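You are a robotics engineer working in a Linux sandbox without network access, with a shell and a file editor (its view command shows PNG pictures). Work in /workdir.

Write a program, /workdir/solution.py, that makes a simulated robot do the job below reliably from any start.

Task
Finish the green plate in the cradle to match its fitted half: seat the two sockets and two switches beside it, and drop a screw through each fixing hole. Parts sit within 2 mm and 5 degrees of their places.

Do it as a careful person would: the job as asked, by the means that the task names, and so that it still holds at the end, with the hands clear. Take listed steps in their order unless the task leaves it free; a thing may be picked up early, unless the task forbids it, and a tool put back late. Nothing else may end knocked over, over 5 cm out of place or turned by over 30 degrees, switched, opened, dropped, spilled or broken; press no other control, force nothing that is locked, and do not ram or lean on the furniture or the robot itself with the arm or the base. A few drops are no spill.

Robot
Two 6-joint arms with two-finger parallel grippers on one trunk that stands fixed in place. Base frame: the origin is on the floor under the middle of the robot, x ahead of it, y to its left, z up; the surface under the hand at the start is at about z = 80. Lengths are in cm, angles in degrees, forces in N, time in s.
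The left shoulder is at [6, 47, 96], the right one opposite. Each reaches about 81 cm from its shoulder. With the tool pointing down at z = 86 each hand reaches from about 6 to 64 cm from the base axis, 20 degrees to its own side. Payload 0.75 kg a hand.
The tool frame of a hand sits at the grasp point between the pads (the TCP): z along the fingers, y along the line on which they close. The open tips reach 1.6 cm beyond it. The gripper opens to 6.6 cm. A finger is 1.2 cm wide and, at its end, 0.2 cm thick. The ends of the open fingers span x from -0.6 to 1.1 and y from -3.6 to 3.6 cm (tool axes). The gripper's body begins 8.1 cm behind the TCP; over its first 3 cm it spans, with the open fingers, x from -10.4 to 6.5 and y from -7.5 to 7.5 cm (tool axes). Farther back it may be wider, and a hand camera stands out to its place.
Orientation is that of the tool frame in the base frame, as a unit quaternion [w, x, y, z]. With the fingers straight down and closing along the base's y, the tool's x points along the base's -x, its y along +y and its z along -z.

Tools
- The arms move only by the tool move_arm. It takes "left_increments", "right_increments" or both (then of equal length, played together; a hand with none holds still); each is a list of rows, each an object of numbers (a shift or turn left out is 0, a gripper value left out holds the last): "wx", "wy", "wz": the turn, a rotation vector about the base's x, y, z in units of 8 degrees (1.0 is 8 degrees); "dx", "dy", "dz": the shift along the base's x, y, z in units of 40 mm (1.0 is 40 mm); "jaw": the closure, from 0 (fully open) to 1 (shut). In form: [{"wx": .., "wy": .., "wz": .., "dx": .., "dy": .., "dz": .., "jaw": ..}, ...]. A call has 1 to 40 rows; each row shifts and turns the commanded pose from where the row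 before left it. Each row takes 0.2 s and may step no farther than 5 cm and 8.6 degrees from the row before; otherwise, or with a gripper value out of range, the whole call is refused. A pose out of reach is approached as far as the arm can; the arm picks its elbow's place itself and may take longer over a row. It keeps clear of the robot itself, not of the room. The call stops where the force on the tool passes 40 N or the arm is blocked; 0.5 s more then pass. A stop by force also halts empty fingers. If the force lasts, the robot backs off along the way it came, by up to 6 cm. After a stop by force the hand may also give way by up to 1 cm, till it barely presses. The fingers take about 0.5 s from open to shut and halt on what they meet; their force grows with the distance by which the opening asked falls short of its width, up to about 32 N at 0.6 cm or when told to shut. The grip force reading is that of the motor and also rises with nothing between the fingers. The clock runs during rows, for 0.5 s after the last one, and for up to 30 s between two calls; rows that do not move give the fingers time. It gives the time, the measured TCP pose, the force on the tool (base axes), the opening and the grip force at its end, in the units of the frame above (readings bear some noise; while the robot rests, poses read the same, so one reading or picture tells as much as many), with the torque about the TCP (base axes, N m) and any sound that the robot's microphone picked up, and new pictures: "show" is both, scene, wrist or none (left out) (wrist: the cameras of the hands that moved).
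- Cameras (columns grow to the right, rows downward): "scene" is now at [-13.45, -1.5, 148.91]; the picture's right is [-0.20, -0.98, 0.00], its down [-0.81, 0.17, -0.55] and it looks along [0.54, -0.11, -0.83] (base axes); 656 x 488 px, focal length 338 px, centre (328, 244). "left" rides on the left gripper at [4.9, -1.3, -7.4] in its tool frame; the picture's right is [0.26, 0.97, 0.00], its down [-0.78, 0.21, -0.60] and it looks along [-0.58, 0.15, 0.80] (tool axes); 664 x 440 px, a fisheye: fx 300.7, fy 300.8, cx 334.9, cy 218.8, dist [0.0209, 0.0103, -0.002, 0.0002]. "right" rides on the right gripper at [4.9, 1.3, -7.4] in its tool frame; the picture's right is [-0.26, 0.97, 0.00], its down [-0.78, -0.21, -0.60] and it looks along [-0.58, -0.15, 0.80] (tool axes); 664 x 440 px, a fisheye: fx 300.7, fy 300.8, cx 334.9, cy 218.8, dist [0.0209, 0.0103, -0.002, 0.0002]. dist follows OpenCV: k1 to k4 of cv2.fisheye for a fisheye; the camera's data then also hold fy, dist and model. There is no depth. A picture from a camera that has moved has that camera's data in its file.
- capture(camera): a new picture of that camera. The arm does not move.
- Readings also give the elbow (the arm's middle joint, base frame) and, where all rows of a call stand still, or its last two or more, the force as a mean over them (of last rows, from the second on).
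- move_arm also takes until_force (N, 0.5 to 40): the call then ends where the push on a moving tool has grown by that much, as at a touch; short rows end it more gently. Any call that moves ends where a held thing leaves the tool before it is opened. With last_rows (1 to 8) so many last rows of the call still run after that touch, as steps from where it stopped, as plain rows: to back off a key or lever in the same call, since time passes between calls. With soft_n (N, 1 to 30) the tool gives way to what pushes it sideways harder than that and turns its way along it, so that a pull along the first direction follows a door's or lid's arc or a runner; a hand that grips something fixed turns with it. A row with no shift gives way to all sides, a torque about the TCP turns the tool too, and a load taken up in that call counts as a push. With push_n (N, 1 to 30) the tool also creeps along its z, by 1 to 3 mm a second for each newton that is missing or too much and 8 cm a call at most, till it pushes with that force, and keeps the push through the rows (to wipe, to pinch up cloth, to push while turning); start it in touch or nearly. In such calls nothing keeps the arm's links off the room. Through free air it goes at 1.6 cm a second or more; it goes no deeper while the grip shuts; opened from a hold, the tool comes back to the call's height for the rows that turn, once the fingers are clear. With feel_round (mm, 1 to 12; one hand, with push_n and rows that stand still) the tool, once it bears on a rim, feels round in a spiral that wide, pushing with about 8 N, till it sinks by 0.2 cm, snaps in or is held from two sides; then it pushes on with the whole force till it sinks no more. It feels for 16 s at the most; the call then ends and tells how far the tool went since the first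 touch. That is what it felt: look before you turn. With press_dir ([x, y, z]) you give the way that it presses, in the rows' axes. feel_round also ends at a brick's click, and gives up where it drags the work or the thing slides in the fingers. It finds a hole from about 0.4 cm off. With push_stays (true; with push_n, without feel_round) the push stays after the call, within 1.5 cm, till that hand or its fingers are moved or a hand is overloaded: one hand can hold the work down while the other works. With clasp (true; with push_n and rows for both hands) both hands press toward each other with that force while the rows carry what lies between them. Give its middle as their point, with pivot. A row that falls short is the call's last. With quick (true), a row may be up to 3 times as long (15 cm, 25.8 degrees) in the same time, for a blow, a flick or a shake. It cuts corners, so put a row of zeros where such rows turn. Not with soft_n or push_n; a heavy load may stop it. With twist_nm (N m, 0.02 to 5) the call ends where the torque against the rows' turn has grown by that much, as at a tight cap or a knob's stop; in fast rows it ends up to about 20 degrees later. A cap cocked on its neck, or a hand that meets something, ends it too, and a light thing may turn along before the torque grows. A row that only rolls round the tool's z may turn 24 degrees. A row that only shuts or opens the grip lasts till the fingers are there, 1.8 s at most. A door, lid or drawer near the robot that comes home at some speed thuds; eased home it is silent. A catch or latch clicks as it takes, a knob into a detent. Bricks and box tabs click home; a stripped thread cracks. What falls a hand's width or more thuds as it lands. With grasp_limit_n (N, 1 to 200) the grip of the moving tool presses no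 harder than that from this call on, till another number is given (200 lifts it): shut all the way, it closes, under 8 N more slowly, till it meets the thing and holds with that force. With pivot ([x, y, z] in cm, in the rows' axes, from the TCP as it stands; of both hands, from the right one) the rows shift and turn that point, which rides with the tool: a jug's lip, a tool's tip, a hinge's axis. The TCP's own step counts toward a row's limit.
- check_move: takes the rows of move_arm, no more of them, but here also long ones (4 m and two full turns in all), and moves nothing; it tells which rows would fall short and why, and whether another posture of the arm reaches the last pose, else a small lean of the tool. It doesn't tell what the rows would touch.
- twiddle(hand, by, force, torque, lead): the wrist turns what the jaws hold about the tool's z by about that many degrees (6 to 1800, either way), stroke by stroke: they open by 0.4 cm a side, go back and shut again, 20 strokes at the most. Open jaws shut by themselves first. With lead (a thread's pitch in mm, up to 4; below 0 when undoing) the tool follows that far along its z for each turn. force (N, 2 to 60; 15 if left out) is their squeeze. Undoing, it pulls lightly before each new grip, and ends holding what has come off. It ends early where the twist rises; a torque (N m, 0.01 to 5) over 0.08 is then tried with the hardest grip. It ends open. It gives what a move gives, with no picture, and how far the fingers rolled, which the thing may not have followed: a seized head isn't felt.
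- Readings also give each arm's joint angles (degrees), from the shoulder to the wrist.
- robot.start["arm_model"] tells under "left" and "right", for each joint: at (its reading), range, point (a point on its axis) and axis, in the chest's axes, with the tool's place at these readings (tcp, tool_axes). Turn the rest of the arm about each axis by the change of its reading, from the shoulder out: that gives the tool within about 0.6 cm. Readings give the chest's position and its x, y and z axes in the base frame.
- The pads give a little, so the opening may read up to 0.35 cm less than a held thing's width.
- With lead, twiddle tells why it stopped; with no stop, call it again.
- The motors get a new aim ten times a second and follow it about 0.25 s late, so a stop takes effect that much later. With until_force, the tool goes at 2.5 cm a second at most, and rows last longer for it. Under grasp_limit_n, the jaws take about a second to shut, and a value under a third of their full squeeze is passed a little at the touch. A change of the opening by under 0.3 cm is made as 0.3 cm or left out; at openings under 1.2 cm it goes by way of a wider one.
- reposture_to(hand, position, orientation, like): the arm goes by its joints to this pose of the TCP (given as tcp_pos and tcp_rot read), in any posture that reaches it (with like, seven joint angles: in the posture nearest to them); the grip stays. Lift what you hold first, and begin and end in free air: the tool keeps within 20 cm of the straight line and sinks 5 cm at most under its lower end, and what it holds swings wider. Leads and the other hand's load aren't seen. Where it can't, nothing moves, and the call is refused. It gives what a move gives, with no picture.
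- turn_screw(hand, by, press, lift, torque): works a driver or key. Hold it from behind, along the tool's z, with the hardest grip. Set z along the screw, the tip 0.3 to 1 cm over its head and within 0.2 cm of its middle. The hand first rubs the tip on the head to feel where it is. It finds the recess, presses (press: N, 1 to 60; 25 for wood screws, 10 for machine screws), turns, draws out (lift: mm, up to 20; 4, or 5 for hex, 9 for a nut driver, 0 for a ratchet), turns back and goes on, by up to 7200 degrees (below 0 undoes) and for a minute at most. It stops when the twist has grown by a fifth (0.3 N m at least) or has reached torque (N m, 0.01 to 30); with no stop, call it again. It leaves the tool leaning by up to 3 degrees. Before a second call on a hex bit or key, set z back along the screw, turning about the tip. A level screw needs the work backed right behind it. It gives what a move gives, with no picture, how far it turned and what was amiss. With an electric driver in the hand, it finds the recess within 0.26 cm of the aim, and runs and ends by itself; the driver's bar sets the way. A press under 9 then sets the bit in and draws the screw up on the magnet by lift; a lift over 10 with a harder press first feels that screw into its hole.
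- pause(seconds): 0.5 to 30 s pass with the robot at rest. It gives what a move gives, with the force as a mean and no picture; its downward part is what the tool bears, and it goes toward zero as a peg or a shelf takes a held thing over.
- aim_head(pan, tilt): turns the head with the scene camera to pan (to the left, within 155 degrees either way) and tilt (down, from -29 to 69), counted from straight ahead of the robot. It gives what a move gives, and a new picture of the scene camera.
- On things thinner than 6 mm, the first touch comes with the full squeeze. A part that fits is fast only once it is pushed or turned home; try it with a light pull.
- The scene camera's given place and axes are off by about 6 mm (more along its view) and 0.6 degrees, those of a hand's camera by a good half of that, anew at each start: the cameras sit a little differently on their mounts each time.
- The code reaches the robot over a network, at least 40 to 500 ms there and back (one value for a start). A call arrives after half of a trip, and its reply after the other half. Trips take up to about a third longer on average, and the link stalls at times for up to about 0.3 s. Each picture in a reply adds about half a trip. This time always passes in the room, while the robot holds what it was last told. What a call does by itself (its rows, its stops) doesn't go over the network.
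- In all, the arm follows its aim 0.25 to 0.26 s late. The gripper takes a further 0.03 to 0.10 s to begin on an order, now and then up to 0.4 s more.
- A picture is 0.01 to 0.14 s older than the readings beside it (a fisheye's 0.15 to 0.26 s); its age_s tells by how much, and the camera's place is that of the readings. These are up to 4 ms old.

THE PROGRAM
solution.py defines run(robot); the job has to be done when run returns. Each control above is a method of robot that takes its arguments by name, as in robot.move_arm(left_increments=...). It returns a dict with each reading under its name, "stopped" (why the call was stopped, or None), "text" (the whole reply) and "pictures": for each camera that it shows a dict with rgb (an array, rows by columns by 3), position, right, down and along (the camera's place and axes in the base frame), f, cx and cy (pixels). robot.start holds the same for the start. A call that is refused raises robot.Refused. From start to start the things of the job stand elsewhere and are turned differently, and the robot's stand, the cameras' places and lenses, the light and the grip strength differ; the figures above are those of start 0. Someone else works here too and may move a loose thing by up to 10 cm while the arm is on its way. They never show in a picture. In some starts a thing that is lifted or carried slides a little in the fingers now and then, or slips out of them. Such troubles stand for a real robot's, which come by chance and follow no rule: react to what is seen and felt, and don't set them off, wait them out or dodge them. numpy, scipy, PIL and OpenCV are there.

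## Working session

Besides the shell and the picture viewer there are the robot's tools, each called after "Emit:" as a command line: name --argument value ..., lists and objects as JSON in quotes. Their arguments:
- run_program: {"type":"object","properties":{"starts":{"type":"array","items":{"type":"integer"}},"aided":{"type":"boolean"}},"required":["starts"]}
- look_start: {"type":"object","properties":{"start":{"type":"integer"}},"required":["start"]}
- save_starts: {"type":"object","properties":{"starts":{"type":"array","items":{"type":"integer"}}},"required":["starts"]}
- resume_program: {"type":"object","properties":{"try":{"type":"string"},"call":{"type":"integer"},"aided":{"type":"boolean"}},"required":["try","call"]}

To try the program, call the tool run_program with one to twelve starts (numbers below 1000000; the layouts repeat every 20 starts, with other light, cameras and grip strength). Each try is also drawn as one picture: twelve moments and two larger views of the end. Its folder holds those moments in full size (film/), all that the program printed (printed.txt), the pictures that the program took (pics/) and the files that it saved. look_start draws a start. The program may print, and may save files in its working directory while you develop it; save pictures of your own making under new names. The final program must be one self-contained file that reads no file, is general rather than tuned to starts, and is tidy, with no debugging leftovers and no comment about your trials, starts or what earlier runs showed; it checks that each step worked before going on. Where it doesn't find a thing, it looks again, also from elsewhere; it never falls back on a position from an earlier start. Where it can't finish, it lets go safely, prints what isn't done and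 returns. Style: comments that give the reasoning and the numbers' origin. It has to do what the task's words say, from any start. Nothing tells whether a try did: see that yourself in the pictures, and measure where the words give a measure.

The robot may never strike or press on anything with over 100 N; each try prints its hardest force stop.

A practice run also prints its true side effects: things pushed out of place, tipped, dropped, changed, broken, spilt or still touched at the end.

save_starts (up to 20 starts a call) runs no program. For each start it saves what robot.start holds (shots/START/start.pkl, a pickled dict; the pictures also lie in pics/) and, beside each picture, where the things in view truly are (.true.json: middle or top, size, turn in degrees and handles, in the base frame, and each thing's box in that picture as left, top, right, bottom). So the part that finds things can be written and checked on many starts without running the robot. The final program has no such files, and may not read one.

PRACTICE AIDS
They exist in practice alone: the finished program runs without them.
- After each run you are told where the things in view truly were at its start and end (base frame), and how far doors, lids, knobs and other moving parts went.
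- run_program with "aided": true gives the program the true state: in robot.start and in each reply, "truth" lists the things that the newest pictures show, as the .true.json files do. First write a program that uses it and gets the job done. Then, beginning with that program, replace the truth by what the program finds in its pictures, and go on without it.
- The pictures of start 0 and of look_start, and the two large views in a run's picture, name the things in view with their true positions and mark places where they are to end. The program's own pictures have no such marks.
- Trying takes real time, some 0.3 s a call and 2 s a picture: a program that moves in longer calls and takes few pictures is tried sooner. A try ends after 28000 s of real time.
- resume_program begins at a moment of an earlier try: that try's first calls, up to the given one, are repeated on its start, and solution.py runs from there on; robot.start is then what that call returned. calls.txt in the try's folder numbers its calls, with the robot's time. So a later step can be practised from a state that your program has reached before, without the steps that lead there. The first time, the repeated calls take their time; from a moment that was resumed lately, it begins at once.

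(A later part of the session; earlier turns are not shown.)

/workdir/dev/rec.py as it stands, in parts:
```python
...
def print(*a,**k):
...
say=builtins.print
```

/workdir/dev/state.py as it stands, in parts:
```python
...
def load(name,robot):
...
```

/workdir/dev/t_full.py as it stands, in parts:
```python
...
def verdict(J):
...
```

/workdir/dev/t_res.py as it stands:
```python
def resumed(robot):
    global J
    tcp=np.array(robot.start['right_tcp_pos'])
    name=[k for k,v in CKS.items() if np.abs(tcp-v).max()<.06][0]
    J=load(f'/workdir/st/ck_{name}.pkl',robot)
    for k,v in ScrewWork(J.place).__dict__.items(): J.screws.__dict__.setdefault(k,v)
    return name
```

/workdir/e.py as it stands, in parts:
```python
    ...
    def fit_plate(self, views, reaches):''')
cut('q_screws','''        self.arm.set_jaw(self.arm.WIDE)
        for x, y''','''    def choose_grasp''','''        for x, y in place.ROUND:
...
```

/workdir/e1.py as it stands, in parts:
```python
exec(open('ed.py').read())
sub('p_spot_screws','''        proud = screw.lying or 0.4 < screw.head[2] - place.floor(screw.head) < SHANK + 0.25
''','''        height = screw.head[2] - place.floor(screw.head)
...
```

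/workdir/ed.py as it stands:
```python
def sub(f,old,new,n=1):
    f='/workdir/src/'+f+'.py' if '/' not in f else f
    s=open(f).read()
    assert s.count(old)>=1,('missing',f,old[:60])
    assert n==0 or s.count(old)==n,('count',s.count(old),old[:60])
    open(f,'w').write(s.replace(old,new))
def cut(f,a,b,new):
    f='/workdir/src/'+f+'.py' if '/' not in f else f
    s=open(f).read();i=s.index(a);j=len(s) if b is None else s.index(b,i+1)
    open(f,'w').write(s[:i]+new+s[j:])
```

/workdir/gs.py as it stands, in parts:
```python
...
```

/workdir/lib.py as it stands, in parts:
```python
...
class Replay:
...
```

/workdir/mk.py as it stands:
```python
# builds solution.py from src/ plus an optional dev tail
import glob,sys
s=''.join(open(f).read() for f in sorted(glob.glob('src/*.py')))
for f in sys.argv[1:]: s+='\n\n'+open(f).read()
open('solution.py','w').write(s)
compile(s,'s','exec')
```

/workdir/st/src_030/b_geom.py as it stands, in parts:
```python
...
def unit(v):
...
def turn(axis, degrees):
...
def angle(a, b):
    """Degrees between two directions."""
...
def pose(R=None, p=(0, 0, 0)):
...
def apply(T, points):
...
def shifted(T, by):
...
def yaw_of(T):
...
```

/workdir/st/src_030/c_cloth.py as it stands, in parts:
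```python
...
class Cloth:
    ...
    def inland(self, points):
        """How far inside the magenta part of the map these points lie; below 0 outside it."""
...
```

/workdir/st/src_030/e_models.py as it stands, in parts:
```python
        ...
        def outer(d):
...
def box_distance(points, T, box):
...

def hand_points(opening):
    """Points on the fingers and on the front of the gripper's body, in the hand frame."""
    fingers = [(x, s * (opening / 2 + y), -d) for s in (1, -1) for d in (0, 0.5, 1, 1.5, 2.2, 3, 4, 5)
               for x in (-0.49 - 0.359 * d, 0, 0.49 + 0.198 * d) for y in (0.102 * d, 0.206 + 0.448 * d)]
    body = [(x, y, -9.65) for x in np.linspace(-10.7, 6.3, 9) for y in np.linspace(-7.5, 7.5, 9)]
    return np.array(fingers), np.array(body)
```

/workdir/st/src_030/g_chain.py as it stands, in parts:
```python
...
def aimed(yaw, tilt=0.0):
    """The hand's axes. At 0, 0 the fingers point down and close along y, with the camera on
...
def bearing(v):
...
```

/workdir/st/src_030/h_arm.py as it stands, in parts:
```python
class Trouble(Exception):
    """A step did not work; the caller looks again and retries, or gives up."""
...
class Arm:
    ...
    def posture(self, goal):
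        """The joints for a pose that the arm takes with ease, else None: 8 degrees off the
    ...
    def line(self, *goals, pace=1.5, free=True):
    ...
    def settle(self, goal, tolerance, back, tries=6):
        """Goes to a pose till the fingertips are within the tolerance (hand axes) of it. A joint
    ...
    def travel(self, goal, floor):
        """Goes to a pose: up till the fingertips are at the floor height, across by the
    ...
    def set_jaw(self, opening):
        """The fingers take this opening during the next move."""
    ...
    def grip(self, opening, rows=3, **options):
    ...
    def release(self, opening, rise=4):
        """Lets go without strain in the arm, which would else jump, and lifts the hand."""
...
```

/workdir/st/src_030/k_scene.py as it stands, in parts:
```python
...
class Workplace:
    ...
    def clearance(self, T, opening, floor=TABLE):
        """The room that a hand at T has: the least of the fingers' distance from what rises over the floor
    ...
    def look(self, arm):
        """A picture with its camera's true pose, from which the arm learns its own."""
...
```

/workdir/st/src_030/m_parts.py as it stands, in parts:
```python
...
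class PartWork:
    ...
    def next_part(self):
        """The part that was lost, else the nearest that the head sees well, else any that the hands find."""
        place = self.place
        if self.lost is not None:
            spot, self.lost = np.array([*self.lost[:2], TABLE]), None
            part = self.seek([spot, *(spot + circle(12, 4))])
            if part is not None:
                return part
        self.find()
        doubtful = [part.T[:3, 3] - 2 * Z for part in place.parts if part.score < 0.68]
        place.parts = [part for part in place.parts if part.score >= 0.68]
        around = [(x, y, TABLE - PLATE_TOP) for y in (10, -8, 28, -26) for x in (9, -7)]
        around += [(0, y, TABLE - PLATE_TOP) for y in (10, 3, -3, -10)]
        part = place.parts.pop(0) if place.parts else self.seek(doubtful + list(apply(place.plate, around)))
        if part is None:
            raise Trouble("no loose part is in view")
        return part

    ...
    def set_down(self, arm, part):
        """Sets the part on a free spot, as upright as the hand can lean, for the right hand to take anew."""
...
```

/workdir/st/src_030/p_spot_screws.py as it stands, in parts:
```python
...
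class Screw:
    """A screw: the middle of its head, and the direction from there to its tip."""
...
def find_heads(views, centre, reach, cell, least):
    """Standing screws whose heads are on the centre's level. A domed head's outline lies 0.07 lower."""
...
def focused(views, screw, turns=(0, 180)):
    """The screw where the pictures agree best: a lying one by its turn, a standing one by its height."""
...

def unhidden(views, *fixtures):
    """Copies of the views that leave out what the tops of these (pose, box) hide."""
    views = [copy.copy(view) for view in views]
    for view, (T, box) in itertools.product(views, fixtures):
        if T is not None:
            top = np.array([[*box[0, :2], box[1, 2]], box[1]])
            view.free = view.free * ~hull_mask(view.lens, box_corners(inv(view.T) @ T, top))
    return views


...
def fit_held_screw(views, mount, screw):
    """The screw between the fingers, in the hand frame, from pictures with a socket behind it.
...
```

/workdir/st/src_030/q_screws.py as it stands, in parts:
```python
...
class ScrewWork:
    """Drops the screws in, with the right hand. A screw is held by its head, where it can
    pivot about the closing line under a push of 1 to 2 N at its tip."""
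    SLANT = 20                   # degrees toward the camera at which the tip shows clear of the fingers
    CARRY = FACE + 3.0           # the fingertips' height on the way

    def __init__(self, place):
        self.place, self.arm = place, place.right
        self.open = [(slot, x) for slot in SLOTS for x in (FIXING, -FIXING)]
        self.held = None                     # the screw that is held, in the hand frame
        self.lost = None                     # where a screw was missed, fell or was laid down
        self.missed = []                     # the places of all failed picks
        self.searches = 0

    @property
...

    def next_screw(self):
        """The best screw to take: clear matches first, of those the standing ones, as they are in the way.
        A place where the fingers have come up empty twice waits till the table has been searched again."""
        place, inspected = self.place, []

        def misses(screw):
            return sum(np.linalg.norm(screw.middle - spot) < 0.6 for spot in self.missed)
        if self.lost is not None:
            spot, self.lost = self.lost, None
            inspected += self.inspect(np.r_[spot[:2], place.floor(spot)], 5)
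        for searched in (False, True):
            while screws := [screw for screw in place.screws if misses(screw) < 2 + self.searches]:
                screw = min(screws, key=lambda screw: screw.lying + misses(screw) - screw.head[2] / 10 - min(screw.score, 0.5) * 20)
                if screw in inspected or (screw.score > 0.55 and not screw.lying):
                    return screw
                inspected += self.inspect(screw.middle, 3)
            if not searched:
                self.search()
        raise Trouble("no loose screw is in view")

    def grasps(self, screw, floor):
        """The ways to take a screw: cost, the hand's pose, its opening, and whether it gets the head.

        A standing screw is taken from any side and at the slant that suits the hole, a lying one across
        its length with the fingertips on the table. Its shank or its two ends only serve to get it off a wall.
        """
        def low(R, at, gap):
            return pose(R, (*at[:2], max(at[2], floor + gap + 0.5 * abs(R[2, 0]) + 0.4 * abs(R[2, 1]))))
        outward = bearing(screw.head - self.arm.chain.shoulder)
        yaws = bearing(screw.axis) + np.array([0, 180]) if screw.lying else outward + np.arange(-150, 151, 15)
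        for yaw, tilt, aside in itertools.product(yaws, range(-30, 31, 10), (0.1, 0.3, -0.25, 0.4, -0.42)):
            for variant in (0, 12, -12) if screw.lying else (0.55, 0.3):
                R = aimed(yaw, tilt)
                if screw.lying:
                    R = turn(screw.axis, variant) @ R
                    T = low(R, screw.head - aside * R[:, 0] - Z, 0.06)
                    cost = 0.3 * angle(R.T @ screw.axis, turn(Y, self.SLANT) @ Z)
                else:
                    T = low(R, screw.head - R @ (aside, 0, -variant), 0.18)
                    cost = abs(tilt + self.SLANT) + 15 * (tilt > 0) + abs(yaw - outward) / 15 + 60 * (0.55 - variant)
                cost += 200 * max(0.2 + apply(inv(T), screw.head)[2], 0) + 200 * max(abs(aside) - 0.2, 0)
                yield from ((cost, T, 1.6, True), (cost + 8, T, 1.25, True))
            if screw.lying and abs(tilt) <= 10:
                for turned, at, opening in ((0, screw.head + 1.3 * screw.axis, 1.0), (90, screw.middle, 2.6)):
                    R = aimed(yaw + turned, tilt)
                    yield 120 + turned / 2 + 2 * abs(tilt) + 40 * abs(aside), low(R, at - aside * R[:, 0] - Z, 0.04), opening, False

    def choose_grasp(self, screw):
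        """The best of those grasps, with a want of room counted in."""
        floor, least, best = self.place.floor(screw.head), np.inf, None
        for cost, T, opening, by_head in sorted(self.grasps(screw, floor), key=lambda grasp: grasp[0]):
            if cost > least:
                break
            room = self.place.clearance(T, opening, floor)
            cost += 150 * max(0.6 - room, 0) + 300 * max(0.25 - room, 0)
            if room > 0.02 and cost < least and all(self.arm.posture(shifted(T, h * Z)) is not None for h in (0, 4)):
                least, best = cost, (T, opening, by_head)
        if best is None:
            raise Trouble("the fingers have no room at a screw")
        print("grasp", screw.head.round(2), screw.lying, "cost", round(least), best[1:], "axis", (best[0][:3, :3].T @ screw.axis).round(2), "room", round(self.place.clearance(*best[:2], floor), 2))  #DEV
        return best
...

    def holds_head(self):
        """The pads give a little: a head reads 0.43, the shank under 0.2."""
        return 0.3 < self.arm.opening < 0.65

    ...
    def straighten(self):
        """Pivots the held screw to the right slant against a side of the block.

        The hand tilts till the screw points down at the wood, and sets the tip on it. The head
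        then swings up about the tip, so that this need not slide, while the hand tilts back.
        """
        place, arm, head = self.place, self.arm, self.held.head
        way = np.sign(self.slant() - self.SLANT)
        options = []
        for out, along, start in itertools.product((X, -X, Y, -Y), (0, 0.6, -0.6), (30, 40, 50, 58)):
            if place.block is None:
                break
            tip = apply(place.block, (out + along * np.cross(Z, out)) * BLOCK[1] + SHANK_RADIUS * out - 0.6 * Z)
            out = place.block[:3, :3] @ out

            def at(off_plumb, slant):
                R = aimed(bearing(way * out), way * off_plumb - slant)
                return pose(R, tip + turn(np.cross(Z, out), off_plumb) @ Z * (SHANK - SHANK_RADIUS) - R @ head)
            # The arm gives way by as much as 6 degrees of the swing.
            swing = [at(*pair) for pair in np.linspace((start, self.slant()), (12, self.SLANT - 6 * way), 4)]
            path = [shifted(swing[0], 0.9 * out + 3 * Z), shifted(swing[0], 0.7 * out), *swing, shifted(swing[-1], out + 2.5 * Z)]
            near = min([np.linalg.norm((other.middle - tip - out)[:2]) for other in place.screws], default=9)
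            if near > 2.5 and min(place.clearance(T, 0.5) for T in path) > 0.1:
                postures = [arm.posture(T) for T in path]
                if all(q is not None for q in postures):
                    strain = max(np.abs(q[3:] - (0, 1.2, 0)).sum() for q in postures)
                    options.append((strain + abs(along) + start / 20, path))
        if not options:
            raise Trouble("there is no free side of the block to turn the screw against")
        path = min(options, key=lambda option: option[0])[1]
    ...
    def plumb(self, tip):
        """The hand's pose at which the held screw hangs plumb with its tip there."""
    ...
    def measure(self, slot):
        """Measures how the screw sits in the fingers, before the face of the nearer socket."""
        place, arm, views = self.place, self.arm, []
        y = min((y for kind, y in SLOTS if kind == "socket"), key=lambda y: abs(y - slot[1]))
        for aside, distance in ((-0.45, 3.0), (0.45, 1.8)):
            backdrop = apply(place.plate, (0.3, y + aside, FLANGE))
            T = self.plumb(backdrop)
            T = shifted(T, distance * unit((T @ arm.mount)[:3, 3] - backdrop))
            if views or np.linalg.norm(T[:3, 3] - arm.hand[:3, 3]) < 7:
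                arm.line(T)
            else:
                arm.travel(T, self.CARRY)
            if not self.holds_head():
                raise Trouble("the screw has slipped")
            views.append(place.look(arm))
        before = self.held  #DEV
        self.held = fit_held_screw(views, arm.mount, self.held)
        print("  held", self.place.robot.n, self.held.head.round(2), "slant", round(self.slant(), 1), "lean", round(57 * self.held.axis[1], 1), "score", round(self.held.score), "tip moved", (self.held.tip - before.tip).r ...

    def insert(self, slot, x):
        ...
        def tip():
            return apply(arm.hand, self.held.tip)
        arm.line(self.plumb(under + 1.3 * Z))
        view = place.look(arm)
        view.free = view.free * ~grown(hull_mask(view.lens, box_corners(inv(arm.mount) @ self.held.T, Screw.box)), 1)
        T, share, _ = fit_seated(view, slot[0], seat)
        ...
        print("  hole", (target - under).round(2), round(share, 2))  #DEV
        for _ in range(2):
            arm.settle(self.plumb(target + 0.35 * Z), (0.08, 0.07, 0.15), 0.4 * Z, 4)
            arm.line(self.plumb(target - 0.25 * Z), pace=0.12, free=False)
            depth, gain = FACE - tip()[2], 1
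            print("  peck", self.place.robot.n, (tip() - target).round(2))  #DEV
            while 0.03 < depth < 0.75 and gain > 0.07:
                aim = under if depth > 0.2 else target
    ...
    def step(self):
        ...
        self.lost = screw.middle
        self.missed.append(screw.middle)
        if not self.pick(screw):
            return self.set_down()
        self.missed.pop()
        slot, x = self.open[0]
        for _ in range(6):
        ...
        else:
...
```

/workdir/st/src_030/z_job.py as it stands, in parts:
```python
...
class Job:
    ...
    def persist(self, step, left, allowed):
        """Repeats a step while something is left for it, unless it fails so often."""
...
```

```bash
cd /workdir && cat > w1.py <<'E'
exec(open('lib.py').read());exec(open('dev/state.py').read())
CK={}
for f in sorted(glob.glob('st/ck_*.pkl')):
    name=f[6:-4];d,n=name.rsplit('_',1);n=int(n)
    R=Replay(d);J=load(f,R);W=J.place
    k=n
    while 'right_tcp_pos' not in R.log[k][2]: k-=1
    CK[name]=R.log[k][2]['right_tcp_pos']
    print(name,R.log[n][0],k,len(J.screws.open),J.screws.lost,'block',apply(inv(W.plate),W.block[:3,3]),yaw_of(W.block)-yaw_of(W.plate))
    for s in W.screws: print('   ',s.lying,round(float(s.score),2),apply(inv(W.block),s.head),W.block[:3,:3].T@s.axis)
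print(CK)
E
python3 w1.py
```

```text
030_start134_335 capture 334 4 None block [ -3.001 -26.516  -1.45 ] -0.02530078593986853
    True 0.69 [-4.041 -0.644 -1.12 ] [-0.34  -0.936 -0.087]
    True 0.64 [-3.544 -4.5   -1.12 ] [-0.989 -0.122 -0.087]
    True 0.46 [-12.276 -19.46   -1.12 ] [-0.764  0.64  -0.087]
    False 0.42 [-6.25  13.719  0.3  ] [ 0. -0. -1.]
    False 0.37 [9.072 1.794 0.3  ] [ 0. -0. -1.]
    True 0.36 [-13.707 -22.063  -1.12 ] [ 0.996  0.018 -0.087]
    True 0.35 [-12.164 -18.528  -1.12 ] [ 0.068  0.994 -0.087]
030_start134_455 capture 454 2 None block [ -3.001 -26.516  -1.45 ] -0.02530078593986853
    True 0.46 [-12.276 -19.46   -1.12 ] [-0.764  0.64  -0.087]
    False 0.37 [9.072 1.794 0.3  ] [ 0. -0. -1.]
    True 0.36 [-13.707 -22.063  -1.12 ] [ 0.996  0.018 -0.087]
    True 0.35 [-12.164 -18.528  -1.12 ] [ 0.068  0.994 -0.087]
    True 0.73 [-3.275 -0.612 -1.12 ] [-0.388 -0.917 -0.087]
    True 0.42 [-5.626 -4.75  -1.12 ] [ 0.989  0.122 -0.087]
030_start138_308 capture 307 8 None block [ -2.894 -26.499  -1.45 ] 0.22904481233894836
    False 0.77 [-1.229 -1.418  1.25 ] [ 0. -0. -1.]
    False 0.76 [-3.669  7.575  0.3  ] [ 0. -0. -1.]
    True 0.75 [-7.157  6.48  -1.12 ] [ 0.367  0.926 -0.087]
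    False 0.74 [8.56  3.682 0.3  ] [ 0. -0. -1.]
    False 0.74 [  5.12  -10.326   0.3  ] [ 0. -0. -1.]
    False 0.73 [6.782 0.278 0.3  ] [ 0. -0. -1.]
    False 0.72 [ 7.453 -2.217  0.3  ] [ 0. -0. -1.]
    True 0.45 [-13.411 -18.504  -1.12 ] [ 0.779 -0.622 -0.087]
    True 0.45 [-8.909 20.713 -1.12 ] [-0.028 -0.996 -0.087]
    True 0.44 [-12.118 -17.087  -1.12 ] [-0.028 -0.996 -0.087]
    False 0.37 [-13.143 -13.282  -0.85 ] [ 0. -0. -1.]
030_start144_206 capture 205 8 None block [ -3.005 -26.505  -1.45 ] 0.03986116707632159
    True 0.78 [-12.499   9.683  -1.12 ] [ 0.915 -0.394 -0.087]
    False 0.76 [-1.483  1.361  1.1  ] [-0.  0. -1.]
    True 0.71 [-3.177  8.718 -1.12 ] [-0.989 -0.116 -0.087]
    False 0.69 [ 7.656 -0.717  0.25 ] [-0.  0. -1.]
    False 0.69 [  1.126 -10.332   0.3  ] [-0.  0. -1.]
    False 0.69 [ 9.855 -2.778  0.3  ] [-0.  0. -1.]
    False 0.68 [9.509 7.464 0.25 ] [-0.  0. -1.]
    False 0.64 [0.46  9.571 0.2  ] [-0.  0. -1.]
    True 0.35 [-13.314 -18.379  -1.12 ] [ 0.725 -0.683 -0.087]
030_start144_416 move_arm 416 3 [ 44.626 -43.978  80.   ] block [ -3.005 -26.505  -1.45 ] 0.03986116707632159
    True 0.78 [-12.499   9.683  -1.12 ] [ 0.915 -0.394 -0.087]
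    True 0.71 [-3.177  8.718 -1.12 ] [-0.989 -0.116 -0.087]
    True 0.35 [-13.314 -18.379  -1.12 ] [ 0.725 -0.683 -0.087]
030_start154_381 capture 380 5 None block [ -3.009 -26.514  -1.45 ] 0.07980342332686349
    True 0.68 [-4.046 -0.645 -1.12 ] [-0.34  -0.936 -0.087]
    True 0.59 [-3.553 -4.501 -1.12 ] [-0.989 -0.122 -0.087]
    False 0.42 [-9.155 11.989  0.3  ] [ 0. -0. -1.]
    True 0.4 [-13.383 -18.395  -1.12 ] [ 0.729 -0.679 -0.087]
030_start154_554 capture 553 3 None block [ -3.009 -26.514  -1.45 ] 0.07980342332686349
    True 0.4 [-13.383 -18.395  -1.12 ] [ 0.729 -0.679 -0.087]
    True 0.7 [-3.592 -0.613 -1.12 ] [-0.34  -0.936 -0.087]
030_start154_649 capture 648 3 [ 35.623 -37.411  80.21 ] block [ -3.009 -26.514  -1.45 ] 0.07980342332686349
    True 0.33 [-4.352 27.141 -1.12 ] [ 0.052 -0.995 -0.087]
    False 0.33 [9.088 1.784 0.05 ] [ 0. -0. -1.]
{'030_start134_335': [40.21, -14.95, 88.13], '030_start134_455': [40.0, -16.76, 88.42], '030_start138_308': [37.63, -22.79, 88.62], '030_start144_206': [37.6, -27.88, 88.55], '030_start144_416': [45.29, -43.84, 85.75], '030_start154_381': [44.75, -14.77, 88.15], '030_start154_554': [40.41, -16.86, 88.07], '030_start154_649': [37.3, -42.6, 87.12]}
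```

```bash
cd /workdir && cat > e2.py <<'E'
from ed import *
f='q_screws'
sub(f,'''        self.missed = []                     # the places of all failed picks
''','''        self.missed = []                     # for each pick that brought no screw: the place, and whether it was a sweep
''')
cut(f,'    def next_screw(self):','        if self.lost is not None:','''    def misses(self, screw):
        return [swept for spot, swept in self.missed if np.linalg.norm(screw.middle - spot) < 0.6]

    def next_screw(self):
        """The best screw to take: clear matches first, of those the standing ones, as they are in the way.
        A place where the fingers have come up empty twice waits till the table has been searched again."""
        place, inspected = self.place, []

        def rank(screw):
            return screw.lying + len(self.misses(screw)) - screw.head[2] / 10 - min(screw.score, 0.5) * 20
''')
sub(f,'''if misses(screw) < 2 + self.searches]:
                screw = min(screws, key=lambda screw: screw.lying + misses(screw) - screw.head[2] / 10 - min(screw.score, 0.5) * 20)
''','''if len(self.misses(screw)) < 2 + self.searches]:
                screw = min(screws, key=rank)
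''')
cut(f,'    def grasps(self, screw, floor):','    def holds_head(self):','''    def grasps(self, screw, floor):
        """The ways to take a screw by its head: cost, opening, and the hand's pose as a path of one.

        A standing screw is taken from any side and at the slant that suits the hole,
        a lying one across its length with the fingertips on the table.
        """
        outward = bearing(screw.head - self.arm.chain.shoulder)
        yaws = bearing(screw.axis) + np.array([0, 180]) if screw.lying else outward + np.arange(-150, 151, 15)
        for yaw, tilt, aside in itertools.product(yaws, range(-30, 31, 10), self.ASIDE):
            for variant in (0, 12, -12) if screw.lying else (0.55, 0.3):
                R = aimed(yaw, tilt)
                if screw.lying:
                    R = turn(screw.axis, variant) @ R
                    T = kept_over(pose(R, screw.head - aside * R[:, 0] - Z), 0.4, floor + 0.06)
                    cost = 0.3 * angle(R.T @ screw.axis, turn(Y, self.SLANT) @ Z)
                else:
                    T = kept_over(pose(R, screw.head - R @ (aside, 0, -variant)), 0.4, floor + 0.18)
                    cost = abs(tilt + self.SLANT) + 15 * (tilt > 0) + abs(yaw - outward) / 15 + 60 * (0.55 - variant)
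                cost += 200 * max(0.2 + apply(inv(T), screw.head)[2], 0) + 200 * max(abs(aside) - 0.2, 0)
                yield from ((cost, 1.6, [T]), (cost + 8, 1.25, [T]))

    def sweeps(self, screw, floor):
        """The same for pushing a screw along a wall of block or cradle, till it is 2 cm clear of them.

        The inner face of the rear finger pushes, leaning back so as not to ride up on the screw.
        It meets the end that is nearer to the wall, which swings the other one outward.
        """
        place = self.place
        fixtures = [(T, box) for T, box in ((place.block, BLOCK), (place.plate, CRADLE)) if T is not None]
        wall = min(fixtures, key=lambda fixture: box_distance(screw.head, *fixture))
        if box_distance(screw.head, *wall) > 2:
            return
        near = min(screw.head, screw.tip, key=lambda end: box_distance(end, *wall))
        for way in np.array([X, -X, Y, -Y]) @ wall[0][:3, :3].T:
            behind = (screw.middle - near) @ way
            track = near + np.outer(behind + np.arange(20), way) - 2 * Z
            level = np.c_[track[:, :2], np.full(len(track), TABLE)]
            clear = np.min([box_distance(level, *fixture) - 2 for fixture in fixtures] + [place.cloth.inland(level)], 0) > 0
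            if not clear[3:].any():
                continue
            track = track[:4 + np.argmax(clear[3:])]
            for side, tilt, aside in itertools.product((90, -90), range(-20, 21, 10), self.ASIDE):
                R = turn(np.cross(Z, way), -10) @ aimed(bearing(way) + side, tilt)
                cost = 100 * (2 - screw.lying) + len(track) - 40 * behind + abs(tilt) / 5 + 200 * max(abs(aside) - 0.2, 0)
                yield cost, 3.0, [kept_over(pose(R, at - aside * R[:, 0]), 3.0, floor + 0.06) for at in track]

    def choose(self, screw):
        """The best grasp or sweep, with earlier misses and a want of room counted in.
        Another lying screw (0.5 high) may be pushed aside if there is no better way."""
        place, floor, least, best = self.place, self.place.floor(screw.head), np.inf, None
        options = [(cost + 80 * self.misses(screw).count(len(path) > 1), opening, path)
                   for cost, opening, path in (*self.grasps(screw, floor), *self.sweeps(screw, floor))]
        for cost, opening, path in sorted(options, key=lambda option: option[0]):
            if cost > least:
                break
            room = place.clearance(path[0], opening, floor)
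            cost += 150 * max(0.6 - room, 0) + 300 * max(0.25 - room, 0) + 200 * (room < 0.02)
            if (cost < least and all(place.clearance(T, opening, floor + 0.3 * (floor == TABLE)) > 0.02 for T in path)
                    and all(self.arm.posture(T) is not None for T in (shifted(path[0], 4 * Z), *path[::-3]))):
                least, best = cost, (opening, path)
        if best is None:
            self.missed.append((screw.middle, False))
            raise Trouble("the fingers have no room at a screw")
        print("grasp", screw.head.round(2), screw.lying, "cost", round(least), best[0], len(best[1]), "axis", (best[1][0][:3, :3].T @ screw.axis).round(2), "room", round(self.place.clearance(best[1][0], best[0], floor), 2))  #DEV
        return best

    def pick(self, screw):
        """Takes a screw by its head and tells so, or else brings it into the open."""
        place, arm, floor = self.place, self.arm, self.place.floor(screw.head)
        opening, path = self.choose(screw)
        sweep = len(path) > 1
        self.missed.append((screw.middle, sweep))
        arm.set_jaw(3.0)
        arm.travel(shifted(path[0], max(2.2, FACE + 0.6 - path[0][2, 3]) * Z), self.CARRY)
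        seen = seen_again(place.look(arm), screw, self.least - 0.1)
        if seen is None:
            raise Trouble("a screw is not where it was seen")
        print("  seen", round(float(seen.score), 2), (seen.head - screw.head).round(2))  #DEV
        grasp, end = (shifted(T, seen.head - screw.head) for T in (path[0], path[-1]))
        # Beside a wall the fingers come down a little off it, and then go in along their edges.
        entry = max((shifted(grasp, by * unit(grasp[:3, 0] * (1, 1, 0))) for by in (0, 0.3, -0.3)),
                    key=lambda T: min(round(place.clearance(T, opening, floor), 1), 0.3))
        arm.set_jaw(opening)
        arm.settle(shifted(entry, max(1.1, TABLE + 2.3 - grasp[2, 3]) * Z), (0.12, 0.12, 0.2), 0.5 * Z)
        if screw.lying or sweep:
            # An aim 2 mm too low keeps the fingertips on the table with about 2 N.
            arm.settle(shifted(entry, 0.3 * Z), (0.12, 0.12, 0.15), 0.5 * Z)
            arm.line(shifted(grasp, 0.2 * Z), shifted(grasp, -0.22 * Z), shifted(end, -0.22 * Z), pace=0.3 if sweep else 0.15, free=False)
        else:
            arm.settle(grasp, (0.13, 0.1, 0.1), 0.3 * Z, 4)
        if sweep:
            self.lost = (grasp + end)[:3, 3] / 2 if len(path) < 10 else end[:3, 3]
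            arm.release(opening)
            return False
        arm.grip(0, grasp_limit_n=200)
        hand = inv(arm.hand)
        self.held = Screw(apply(hand, seen.head) * (1, 0, 1), unit(hand[:3, :3] @ screw.axis * (1, 0, 1)), 0)
        print("  gripped", arm.opening, apply(hand, seen.head).round(2))  #DEV
        if arm.opening < 0.08:
            raise Trouble("the fingers missed a screw")
        arm.holds = screw
        if floor == BLOCK_TOP and not screw.lying:
            self.loosen()
        arm.line(shifted(arm.hand, 2.0 * Z), pace=0.3, free=False)
        if arm.opening < 0.08:
            raise Trouble("the fingers slid off a screw")
        if not self.holds_head():
            self.set_down()
            return False
        self.missed.pop()
        return True

    def loosen(self):
        """Draws the gripped screw out of the block. One that sits tight would strip the fingers off at 10 N,
        so the hand pulls by 4 mm (4 N) at a time, and rocks the screw to and fro while it does not come."""
        arm, start = self.arm, self.arm.hand
        for _ in range(8):
            risen = (arm.hand - start)[2, 3]
            print("  loosen", self.place.robot.n, round(risen, 2), arm.opening, arm.force)  #DEV
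            if risen > 0.7 or not self.holds_head():
                return
            T = shifted(start, (risen + 0.4) * Z)
            arm.line(T, pace=0.2, free=False)
            if (T - arm.hand)[2, 3] > 0.22:
                print("  rock", round((T - arm.hand)[2, 3], 2), arm.force)  #DEV
                arm.line(*(shifted(T, by * T[:3, 1]) for by in (0.9, -0.9, 0)), pace=0.4, free=False)

''')
sub(f,'''    CARRY = FACE + 3.0           # the fingertips' height on the way
''','''    CARRY = FACE + 3.0           # the fingertips' height on the way
    ASIDE = (0.1, 0.3, -0.25, 0.4, -0.42)        # where a screw may be across the fingertips, which are 1 cm wide
''')
sub(f,'''        self.missed.append(screw.middle)
        if not self.pick(screw):
            return self.set_down()
        self.missed.pop()
''','''        if not self.pick(screw):
            return
''')
# straighten
sub(f,'''        then swings up about the tip, so that this need not slide, while the hand tilts back.
''','''        then swings up about the tip, so that this need not slide, while the hand tilts back.
        The swing is made for a screw that lies right across the fingers, and so suits any.
''')
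sub(f,'SHANK_RADIUS * out - 0.6 * Z)','SHANK_RADIUS * out - 0.65 * Z)')
sub(f,'def at(off_plumb, slant):','def at(off_plumb, slant, beyond):')
sub(f,'(SHANK - SHANK_RADIUS) - R @ head)','(SHANK - SHANK_RADIUS) - R @ head - beyond * out)')
cut(f,'            # The arm gives way by as much','            near = min(','''            # The arm gives way by 2 mm before the screw pivots; a little more at first keeps the tip from sliding up.
            swing = [at(*stage) for stage in np.linspace((start, 90 * way, 0.35), (12, self.SLANT, 0.2), 4)]
            path = [shifted(swing[0], 1.2 * out + 3 * Z), shifted(swing[0], out), *swing, shifted(swing[-1], out + 2.5 * Z)]
''')
sub(f,'gain > 0.07','gain > 0.12')
sub('e_models','''def hand_points(opening):''','''def kept_over(T, opening, level):
    """A hand's pose, raised if need be till its lowest fingertip corner is on this level."""
    return shifted(T, Z * max(level + 0.5 * abs(T[2, 0]) + (opening / 2 + 0.2) * abs(T[2, 1]) - T[2, 3], 0))


def hand_points(opening):''')
sub('p_spot_screws','''def unhidden(''','''def seen_again(view, screw, least):
    """The screw as a close picture shows it, or None if it is gone. A lying one may not gleam toward this side."""
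    if screw.lying:
        seen = focused([view], screw, [0])
        return seen if seen.score > 0.4 and np.linalg.norm(seen.head - screw.head) < 0.18 else screw
    found = find_heads([view], screw.head, 0.4, 0.02, least)
    return found[0] if found and np.linalg.norm(found[0].head - screw.head) < 0.35 else None


def unhidden(''')
E
python3 e2.py && cat > w2.py <<'E'
exec(open('lib.py').read());exec(open('dev/state.py').read())
for name in '030_start134_335 030_start134_455 030_start154_554'.split():
    d,n=name.rsplit('_',1)
    R=Replay(d);J=load(f'st/ck_{name}.pkl',R);W=J.place
    for s in list(W.screws):
        if s.score<.55: continue
        W.screws.remove(s);t=time.time()
        o,p=J.screws.choose(s);print('   ',apply(inv(W.block),[s.head,s.tip,p[0][:3,3],p[-1][:3,3]]).round(2).tolist(),round(time.time()-t,1));W.screws.append(s)
W.screws=[]
for x,yaw in ((3.08,85),(3.08,-85),(3.3,90),(3.7,90),(4.1,90),(4.4,90),(2.92,180),(3.2,180),(3.05,135),(3.05,-135),(3.5,135),(4.2,45)):
    s=Screw(apply(W.block,(-x,0,-1.12)),W.block[:3,:3]@turn(Z,yaw)@turn(Y,5)@X,1);t=time.time()
    try:o,p=J.screws.choose(s);print('   ',x,yaw,apply(inv(W.block),[s.head,s.tip,p[0][:3,3],p[-1][:3,3]]).round(2).tolist(),round(time.time()-t,1))
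    except Trouble as e: print(x,yaw,e)
E
python3 w2.py; python3 gs.py '030*' | tail -40
```

```text
grasp [ 35.09 -36.5   80.28] True cost 79 3.0 7 axis [-0.38  0.91  0.19] room 0.84
    [[-4.04, -0.64, -1.12], [-4.62, -2.24, -1.27], [-4.14, -1.4, -0.96], [-4.14, -7.4, -0.96]] 0.4
grasp [ 35.58 -40.36  80.28] True cost 117 1.6 1 axis [ 1.   -0.   -0.09] room 0.29
    [[-3.54, -4.5, -1.12], [-5.23, -4.71, -1.27], [-3.79, -4.54, -1.17], [-3.79, -4.54, -1.17]] 0.5
False 0 030/136 1.6, True 1.29 ['0.79'] ['0.44'] [ 0.2 0.13 -0.54] str 0 peck 3 []
False 1 030/138 1.6, True 6.88 ['0.78'] ['0.44'] [ 0.18 -0.02 -0.49] str 0 peck 0 ['the right arm stoppe']
False 1 030/138 1.6, True 7.8 ['0.77'] ['0.44'] [ 0.16 -0.04 -0.5 ] str 0 peck 0 ['the right arm stoppe']
False 1 030/138 1.6, True 8.18 ['0.77'] ['0.42'] [-0.01 -0.03 -0.49] str 0 peck 0 ['the right arm stoppe']
False 1 030/138 1.6, True 8.18 ['0.77'] ['0.44'] [ 0.16 -0.01 -0.48] str 0 peck 0 ['the right arm stoppe']
False 1 030/158 1.6, True 3.32 ['0.81'] ['0.44'] [ 0.16 0.06 -0.55] str 0 peck 6 []
False 1 030/158 1.6, True 7.02 ['0.83'] ['0.44'] [ 0.21 -0.03 -0.6 ] str 0 peck 0 ['the right arm stoppe']
False 1 030/158 1.6, True 7.83 ['0.82'] ['0.41'] [ 0.11 -0.06 -0.54] str 0 peck 0 ['the right arm stoppe']
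False 1 030/158 1.6, True 8.13 ['0.81'] ['0.44'] [ 0.08 -0. -0.58] str 0 peck 0 ['the right arm stoppe']
False 1 030/158 1.6, True 8.18 ['0.79'] ['0.44'] [ 0.25 -0. -0.52] str 0 peck 0 ['the right arm stoppe']
False 58 030/134 1.6, True 0.38 ['0.59'] ['0.43'] [ 0.4 0.03 -0.53] str 0 peck 1 []
False 63 030/154 1.6, True 0.34 ['0.48'] ['0.42'] [ 0.3 0.02 -0.47] str 0 peck 3 []
False 70 030/107 1.6, True 0.29 ['0.48'] ['0.43'] [ 0.34 -0.07 -0.54] str 0 peck 2 []
False 114 030/144 1.6, True 0.27 ['0.57'] ['0.44'] [-0.4 -0.1 -0.27] str 2 peck 6 ['a screw does not go ']
True 32 030/107 1.6, True 4.22 ['0.54'] ['0.43'] [ 0.19 0.06 -0.28] str 4 peck 1 []
True 36 030/144 1.6, True 0.57 ['0.78'] ['0.44'] [ 0.13 -0.02 -0.2 ] str 1 peck 1 ['the screw is not in ']
True 62 030/144 1.6, True 1.81 ['0.28'] ['0.0'] [-0.21 -0.03 -0.03] str 0 peck 0 ['the fingers missed a']
True 62 030/144 1.6, True 1.84 ['0.3'] ['0.0'] [-0.2 -0.04 -0.06] str 0 peck 0 ['the fingers missed a']
True 62 030/144 1.6, True 1.84 ['0.31'] ['0.0'] [-0.18 -0.22 -0.07] str 0 peck 0 ['the fingers missed a']
True 62 030/144 1.6, True 1.85 ['0.31'] ['0.0'] [-0.21 -0.18 -0.05] str 0 peck 0 ['the fingers missed a']
True 66 030/144 1.6, True 1.78 ['0.75'] ['0.44'] [-0.11 -0.15 0.09] str 1 peck 1 []
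True 101 030/134 1.6, True 0.29 ['0.76'] ['0.43'] [-0.22 -0.03 -0.07] str 3 peck 1 []
True 104 030/154 1.6, True 0.28 ['0.69'] ['0.44'] [-0.22 0.11 -0.07] str 6 peck 0 ['a screw does not go ']
True 145 030/154 1.25, True 0.28 ['0.73'] ['0.17', '0.0'] [-0.25 -0.47 0.08] str 0 peck 0 ['the fingers missed a']
True 146 030/134 1.25, True 0.27 ['0.83'] ['0.14', '0.0'] [-0.35 -0.52 0.03] str 0 peck 0 ['the fingers missed a']
True 152 030/107 1.0, False 0.64 ['0.53'] ['0.0'] [ 1.55 -0.12 0.29] str 0 peck 0 []
True 152 030/107 1.0, False 0.66 ['0.7'] ['0.0'] [ 1.57 -0.02 0.25] str 0 peck 0 []
True 152 030/107 1.0, False 0.67 ['0.44'] ['0.14'] [ 1.57 -0.05 0.11] str 0 peck 0 []
True 240 030/154 2.6, False 0.34 ['0.66'] [] [] str 0 peck 0 ['the right arm stoppe']
True 247 030/154 2.6, False 0.29 ['0.65'] ['1.68'] [ 0.4 -0.66 -0.03] str 0 peck 0 []
68 plainTraceback (most recent call last):
  File "/workdir/w2.py", line 8, in <module>
    o,p=J.screws.choose(s);print('   ',apply(inv(W.block),[s.head,s.tip,p[0][:3,3],p[-1][:3,3]]).round(2).tolist(),round(time.time()-t,1));W.screws.append(s)
        ~~~~~~~~~~~~~~~^^^
  File "/workdir/src/q_screws.py", line 127, in choose
    options = [(cost + 80 * self.misses(screw).count(len(path) > 1), opening, path)
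                            ~~~~~~~~~~~^^^^^^^
  File "/workdir/src/q_screws.py", line 55, in misses
    return [swept for spot, swept in self.missed if np.linalg.norm(screw.middle - spot) < 0.6]
                      ^^^^^^^^^^^
ValueError: too many values to unpack (expected 2)
```

```bash
cd /workdir && sed -i 's/W=J.place$/W=J.place;J.screws.missed=[]/' w2.py && python3 w2.py
```

```text
grasp [ 35.09 -36.5   80.28] True cost 79 3.0 7 axis [-0.38  0.91  0.19] room 0.84
    [[-4.04, -0.64, -1.12], [-4.62, -2.24, -1.27], [-4.14, -1.4, -0.96], [-4.14, -7.4, -0.96]] 0.4
grasp [ 35.58 -40.36  80.28] True cost 117 1.6 1 axis [ 1.   -0.   -0.09] room 0.29
    [[-3.54, -4.5, -1.12], [-5.23, -4.71, -1.27], [-3.79, -4.54, -1.17], [-3.79, -4.54, -1.17]] 0.5
grasp [ 35.85 -36.47  80.28] True cost 151 3.0 8 axis [-0.42  0.89  0.17] room 0.27
    [[-3.28, -0.61, -1.12], [-3.94, -2.17, -1.27], [-3.57, -1.35, -0.96], [-3.57, -8.35, -0.96]] 0.7
grasp [ 35.48 -36.62  80.28] True cost 102 3.0 8 axis [-0.38  0.91  0.19] room 0.58
    [[-3.59, -0.61, -1.12], [-4.17, -2.2, -1.27], [-3.89, -1.37, -0.96], [-3.89, -8.37, -0.96]] 0.5
grasp [ 35.99 -36.01  80.28] True cost 271 3.0 10 axis [ 0.1  -0.99 -0.07] room 0.02
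    3.08 85 [[-3.08, 0.0, -1.12], [-2.93, 1.69, -1.27], [-3.33, 0.78, -0.96], [-3.33, -8.22, -0.96]] 0.6
grasp [ 35.99 -36.01  80.28] True cost 341 3.0 8 axis [0.04 0.96 0.27] room 0.02
    3.08 -85 [[-3.08, 0.0, -1.12], [-2.93, -1.69, -1.27], [-3.33, -0.81, -0.96], [-3.33, -7.81, -0.96]] 0.7
grasp [ 35.77 -36.01  80.28] True cost 174 3.0 8 axis [0.04 0.97 0.25] room 0.25
    3.3 90 [[-3.3, 0.0, -1.12], [-3.3, 1.69, -1.27], [-3.71, 0.81, -0.96], [-3.71, 7.81, -0.96]] 0.6
grasp [ 35.37 -36.01  80.28] True cost 107 3.0 8 axis [0.04 0.97 0.25] room 0.47
    3.7 90 [[-3.7, 0.0, -1.12], [-3.7, 1.69, -1.27], [-3.95, 0.8, -0.96], [-3.95, 7.8, -0.96]] 0.4
grasp [ 34.97 -36.01  80.28] True cost 88 3.0 8 axis [0.04 0.97 0.25] room 0.83
    4.1 90 [[-4.1, 0.0, -1.12], [-4.1, 1.69, -1.27], [-4.35, 0.8, -0.96], [-4.35, 7.8, -0.96]] 0.3
grasp [ 34.67 -36.01  80.28] True cost 50 1.25 1 axis [ 1.   -0.    0.09] room 0.54
    4.4 90 [[-4.4, 0.0, -1.12], [-4.4, 1.69, -1.27], [-4.4, -0.1, -1.26], [-4.4, -0.1, -1.26]] 0.2
grasp [ 36.15 -36.01  80.28] True cost 292 1.6 1 axis [ 0.97  0.   -0.26] room 0.03
    2.92 180 [[-2.92, 0.0, -1.12], [-4.61, 0.0, -1.27], [-3.31, -0.02, -1.09], [-3.31, -0.02, -1.09]] 0.6
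grasp [ 35.87 -36.01  80.28] True cost 148 1.6 1 axis [-1.   -0.   -0.09] room 0.29
    3.2 180 [[-3.2, 0.0, -1.12], [-4.89, 0.0, -1.27], [-3.59, -0.0, -1.25], [-3.59, -0.0, -1.25]] 0.4
grasp [ 36.02 -36.01  80.28] True cost 277 3.0 10 axis [-0.69 -0.71 -0.16] room 0.14
    3.05 135 [[-3.05, 0.0, -1.12], [-4.25, 1.2, -1.27], [-3.44, 0.55, -0.96], [-3.44, -8.45, -0.96]] 0.7
grasp [ 36.02 -36.01  80.28] True cost 230 3.0 9 axis [-0.73  0.68  0.08] room 0.14
    3.05 -135 [[-3.05, 0.0, -1.12], [-4.25, -1.2, -1.27], [-3.44, -0.58, -0.96], [-3.44, -8.58, -0.96]] 0.6
grasp [ 35.57 -36.01  80.28] True cost 145 3.0 8 axis [0.73 0.68 0.08] room 0.28
    3.5 135 [[-3.5, 0.0, -1.12], [-4.7, 1.2, -1.27], [-3.75, 0.57, -0.96], [-3.75, 7.57, -0.96]] 0.5
grasp [ 34.87 -36.01  80.28] True cost 106 1.25 1 axis [ 0.97 -0.    0.26] room 0.35
    4.2 45 [[-4.2, 0.0, -1.12], [-3.0, 1.2, -1.27], [-4.41, -0.21, -1.25], [-4.41, -0.21, -1.25]] 0.5
```

```bash
cd /workdir && cat > e3.py <<'E'
from ed import *
f='q_screws'
sub(f,'''before the face of the nearer socket."""''','''twice before the face of the nearer socket, once before the cloth."""''')
sub(f,'''fingers, twice''','''fingers: twice''')
sub(f,'''        for aside, distance in ((-0.45, 3.0), (0.45, 1.8)):
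            backdrop = apply(place.plate, (0.3, y + aside, FLANGE))
''','''        for x, aside, distance in ((0.3, -0.45, 3.0), (0.3, 0.45, 1.8), (5.5, 0, 3.0)):
            backdrop = apply(place.plate, (x, y + aside, FLANGE))
''')
sub(f,"fit_held_screw(views, arm.mount, self.held)","fit_held_screw(views[:2], arm.mount, self.held)")
sub(f,'''        for _ in range(2):
            arm.settle(self.plumb(target + 0.35 * Z), (0.08, 0.07, 0.15), 0.4 * Z, 4)
            arm.line(self.plumb(target - 0.25 * Z), pace=0.12, free=False)
            depth, gain = FACE - tip()[2], 1
''','''        drift = 0                            # of the first peck; the second one allows for it
        for _ in range(2):
            arm.settle(self.plumb(target + 0.35 * Z), (0.08, 0.07, 0.15), 0.4 * Z, 4)
            arm.line(self.plumb(target - 0.25 * Z - drift), pace=0.12, free=False)
            depth, gain, drift = FACE - tip()[2], 1, np.clip(tip() - target, -0.15, 0.15) * (1, 1, 0)
''')
E
python3 e3.py && cat >> dev/t_res.py <<'E'
CKS={'030_start134_335': [40.21, -14.95, 88.13], '030_start134_455': [40.0, -16.76, 88.42], '030_start138_308': [37.63, -22.79, 88.62], '030_start144_206': [37.6, -27.88, 88.55], '030_start144_416': [45.29, -43.84, 85.75], '030_start154_381': [44.75, -14.77, 88.15], '030_start154_554': [40.41, -16.86, 88.07], '030_start154_649': [37.3, -42.6, 87.12]}
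def main(robot):
    name=resumed(robot);S=J.screws;S.missed=[]
    stop={'030_start138_308':7}.get(name,0)
    try: J.persist(S.step,lambda:len(S.open)>stop,6)
    except Trouble as e: say('gave up',e)
    say('open',len(S.open))
    if not stop: verdict(J)
E
python3 mk.py dev/rec.py dev/t_full.py dev/state.py dev/t_res.py; ls runs/030_start138
```

```text
calls.txt
film
film.png
log.txt
looks.pkl
pics
printed.txt
rec.pkl
rec_0190.pkl
rec_0459.pkl
rec_0665.pkl
solution.py
```

Emit:
resume_program --try "030_start138" --call 308 --aided true

```text
start 138: the program ran to its end; ended at 847 s after 44 calls; force stops 0; side effects: none; picture: runs/033_start138/film.png
truly, at the start (base frame, cm): six amp socket middle [51.7, 10.0, 81.0], turned -131.0 degrees; fixing screw middle [25.9, -21.8, 80.2], turned 176.0 degrees; fixing screw middle [28.0, -34.3, 80.2], turned -29.0 degrees; piano switch middle [28.1, 23.3, 81.2], turned 45.0 degrees; fixing screw middle [31.1, -33.9, 80.9], turned -99.0 degrees; piano switch middle [40.0, 21.6, 81.2], turned -106.0 degrees; fixing screw middle [43.4, -37.8, 80.9], turned 89.0 degrees; fixing screw middle [41.6, -41.2, 80.9], turned -8.0 degrees; six amp socket middle [35.9, 12.7, 81.0], turned -137.0 degrees; fixing screw middle [33.6, -42.9, 81.8], turned 162.0 degrees; half-fitted plate middle [37.8, -15.0, 82.4], turned -90.0 degrees; cover plate middle [56.8, -33.4, 80.1], turned 164.0 degrees; upturned back box middle [75.1, -2.7, 82.3], turned -143.0 degrees
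truly, at the end (base frame, cm): six amp socket middle [37.7, -26.7, 82.3], turned -90.0 degrees; fixing screw middle [25.9, -21.8, 80.2], turned 176.0 degrees; fixing screw middle [28.0, -34.3, 80.2], turned -29.0 degrees; piano switch middle [37.8, -20.9, 82.5], turned 90.0 degrees; fixing screw middle [40.0, -17.4, 82.6], turned -59.0 degrees; piano switch middle [37.7, -23.2, 82.5], turned -90.0 degrees; fixing screw middle [43.4, -37.8, 80.9], turned 89.0 degrees; fixing screw middle [41.6, -41.2, 80.9], turned -8.0 degrees; six amp socket middle [37.7, -17.4, 82.3], turned -89.0 degrees; half-fitted plate middle [37.8, -15.0, 82.4], turned -90.0 degrees; cover plate middle [56.8, -33.4, 80.1], turned 164.0 degrees; upturned back box middle [75.1, -2.7, 82.3], turned -143.0 degrees; cover plate middle [73.5, -38.2, 84.7], turned -127.0 degrees; narrow varnished back box middle [73.5, -38.2, 82.3], turned -127.0 degrees; fan regulator knob middle [79.5, -9.7, 86.4], turned to 0.0 degrees (shut 0.0, open 240.0); fan regulator board middle [79.5, -9.7, 82.7], turned -143.0 degrees
truly, parts that move: fan regulator knob turns from 0 (shut) to 240 (open) degrees: 0 at the start, 0 to 0 on the way, 0 at the end; red fan regulator board second rocker turns from -8 (shut) to 8 (open) degrees: -8 at the start, -8 to -8 on the way, -8 at the end
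13 the right arm stopped in row 5 (right hand): the held thing left the tool
open 7
```

```bash
cd /workdir && grep -v "settle\|look" runs/033_start138/log.txt; cat rp.py; tail -25 runs/032_start138/solution.py; cat runs/032_start138/printed.txt | head -60
```

```text
===== 0 0 8
grasp [ 33.37 -42.96  82.65] False cost 1 1.6 1 axis [0.34 0.   0.94] room 6.88
  seen 0.76 [ 0.04 -0.02  0.  ]
  gripped 0.44 [ 0.08 -0.03 -0.49]
  loosen 6 0.0 0.44 [1.6, 0.3, -0.6]
  rock 0.34 [5.5, 2.5, -7.9]
  loosen 8 0.15 0.44 [0.8, 2.1, -5.2]
  rock 0.35 [1.7, 2.8, -8.8]
  loosen 10 0.31 0.44 [0.9, 0.7, -6.5]
  rock 0.36 [4.8, 2.5, -8.3]
  loosen 12 0.45 0.44 [-1.3, 2.4, -4.1]
Trying again: the right arm stopped in row 5 (right hand): the held thing left the tool.
===== 16 0 8
inspect 22 [(0.85, 0, [33.4, -43.0, 82.6])]
grasp [ 31.15 -33.91  81.7 ] False cost 2 1.6 1 axis [0.34 0.   0.94] room 0.91
  seen 0.87 [0.02 0.   0.  ]
  gripped 0.42 [ 0.14 -0.06 -0.52]
  held 34 [ 0.22 -0.   -0.48] slant 20.1 lean -1.5 score 349 tip moved [ 0.08 -0.04  0.04]
  hole [-0.08 -0.03  0.  ] 0.98
  peck 38 [-0.05 -0.07 -0.24]
    on [-0.04  0.03 -0.59]
    on [-0.    0.04 -0.93]
  state -2.33 2.3 dot -0.17 width 0.52
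cpu 3 MB 194
exec(open('lib.py').read())
R=Replay(sys.argv[1]);S=(sys.argv+['right'])[4]
for n in range(int(sys.argv[2]),int(sys.argv[3])+1):
    k,kw,r=R.log[n]
    if k!='move_arm' or S+'_increments' not in kw: continue
    rows=kw[S+'_increments'];d=np.cumsum([[4*w[a] for a in('dx','dy','dz')] for w in rows],0)
    print(n,len(rows),'cmd',d[-1].round(2),'minz',d[:,2].min().round(2),r[S+'_tcp_pos'],r[S+'_force'],r[S+'_opening'],r[S+'_joint angles'][:4],(r['stopped'] or '')[:60])
import numpy as np
from scipy.spatial.transform import Rotation
def run(robot):
    def show(tag,r):
        S=[t for t in r.get('truth',[]) if t['name']=='fixing screw' and np.linalg.norm(np.subtract(t['centre'][:2],(33.6,-42.9)))<3]
        print(tag,r['right_tcp_pos'],r['right_opening'],r['right_force'],[(t['centre'],t['tilt'],t['yaw']) for t in S],(r['stopped'] or '')[:20])
    def piv(r):
        q=r['right_tcp_rot'];return (Rotation.from_quat([*q[1:],q[0]]).apply((.45,0,1.06))).tolist()
    r=robot.start

    for a in (.05,.1):
      for d in ((0,1),(0,-1),(0,-1),(0,1),(-1,0),(1,0),(1,0),(-1,0)):
        r=robot.move_arm(right_increments=[dict(dx=a*d[0]*.7,dy=a*d[1]*1.5,jaw=1)]*4);show(d,r)
    r=robot.move_arm(right_increments=[dict(dz=.05,jaw=1)]*10);show('pull',r)
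(0, 1) [33.72, -43.36, 83.78] 0.44 [-3.4, -10.7, 1.7] [([33.6, -42.9, 81.8], 1, 162.0)] 
(0, -1) [33.72, -43.39, 83.73] 0.48 [0.4, 1.9, -0.2] [([33.6, -42.9, 81.8], 0, 157.0)] 
(0, -1) [33.96, -43.52, 83.78] 0.44 [8.8, 10.1, -1.1] [([33.6, -42.9, 81.9], 4, 157.0)] 
(0, 1) [33.78, -43.45, 83.79] 0.48 [1.9, 0.3, 0.3] [([33.6, -42.9, 81.9], 2, 157.0)] 
(-1, 0) [33.45, -43.38, 83.75] 0.48 [10.2, 2.0, -0.5] [([33.6, -42.9, 82.0], 1, 157.0)] 
(1, 0) [33.42, -43.36, 83.72] 0.48 [-6.9, 0.0, 1.2] [([33.6, -42.9, 82.0], 1, 157.0)] 
(1, 0) [33.87, -43.39, 83.63] 0.48 [-7.0, 0.4, -0.5] [([33.6, -42.9, 82.0], 0, 157.0)] 
(-1, 0) [33.89, -43.42, 83.66] 0.46 [7.7, 0.5, -0.6] [([33.6, -42.9, 82.1], 1, 157.0)] 
(0, 1) [33.54, -42.99, 83.65] 0.48 [-6.3, -17.2, 5.3] [([33.6, -42.7, 82.1], 12, 157.0)] 
(0, -1) [33.86, -43.31, 83.64] 0.46 [7.7, 3.8, -0.8] [([33.6, -42.9, 82.1], 2, 157.0)] 
(0, -1) [34.17, -44.36, 83.77] 0.42 [12.7, 12.2, -6.1] [([33.6, -43.3, 82.0], 34, 160.0)] 
(0, 1) [33.91, -45.78, 83.66] 0.0 [-0.3, 0.9, -1.1] [] stopped in row 1 (ri
(-1, 0) [33.08, -45.9, 83.67] 0.0 [7.4, -0.7, -3.1] [] 
(1, 0) [33.52, -45.79, 83.5] 0.0 [-7.4, 0.7, 1.0] [] 
(1, 0) [34.66, -45.7, 83.54] 0.0 [-7.4, 1.1, 0.3] [] 
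(-1, 0) [34.12, -45.79, 83.58] 0.0 [7.8, -0.2, -3.2] [] 
pull [33.48, -45.87, 85.08] 0.0 [-1.6, 1.9, -5.9] [] 
```

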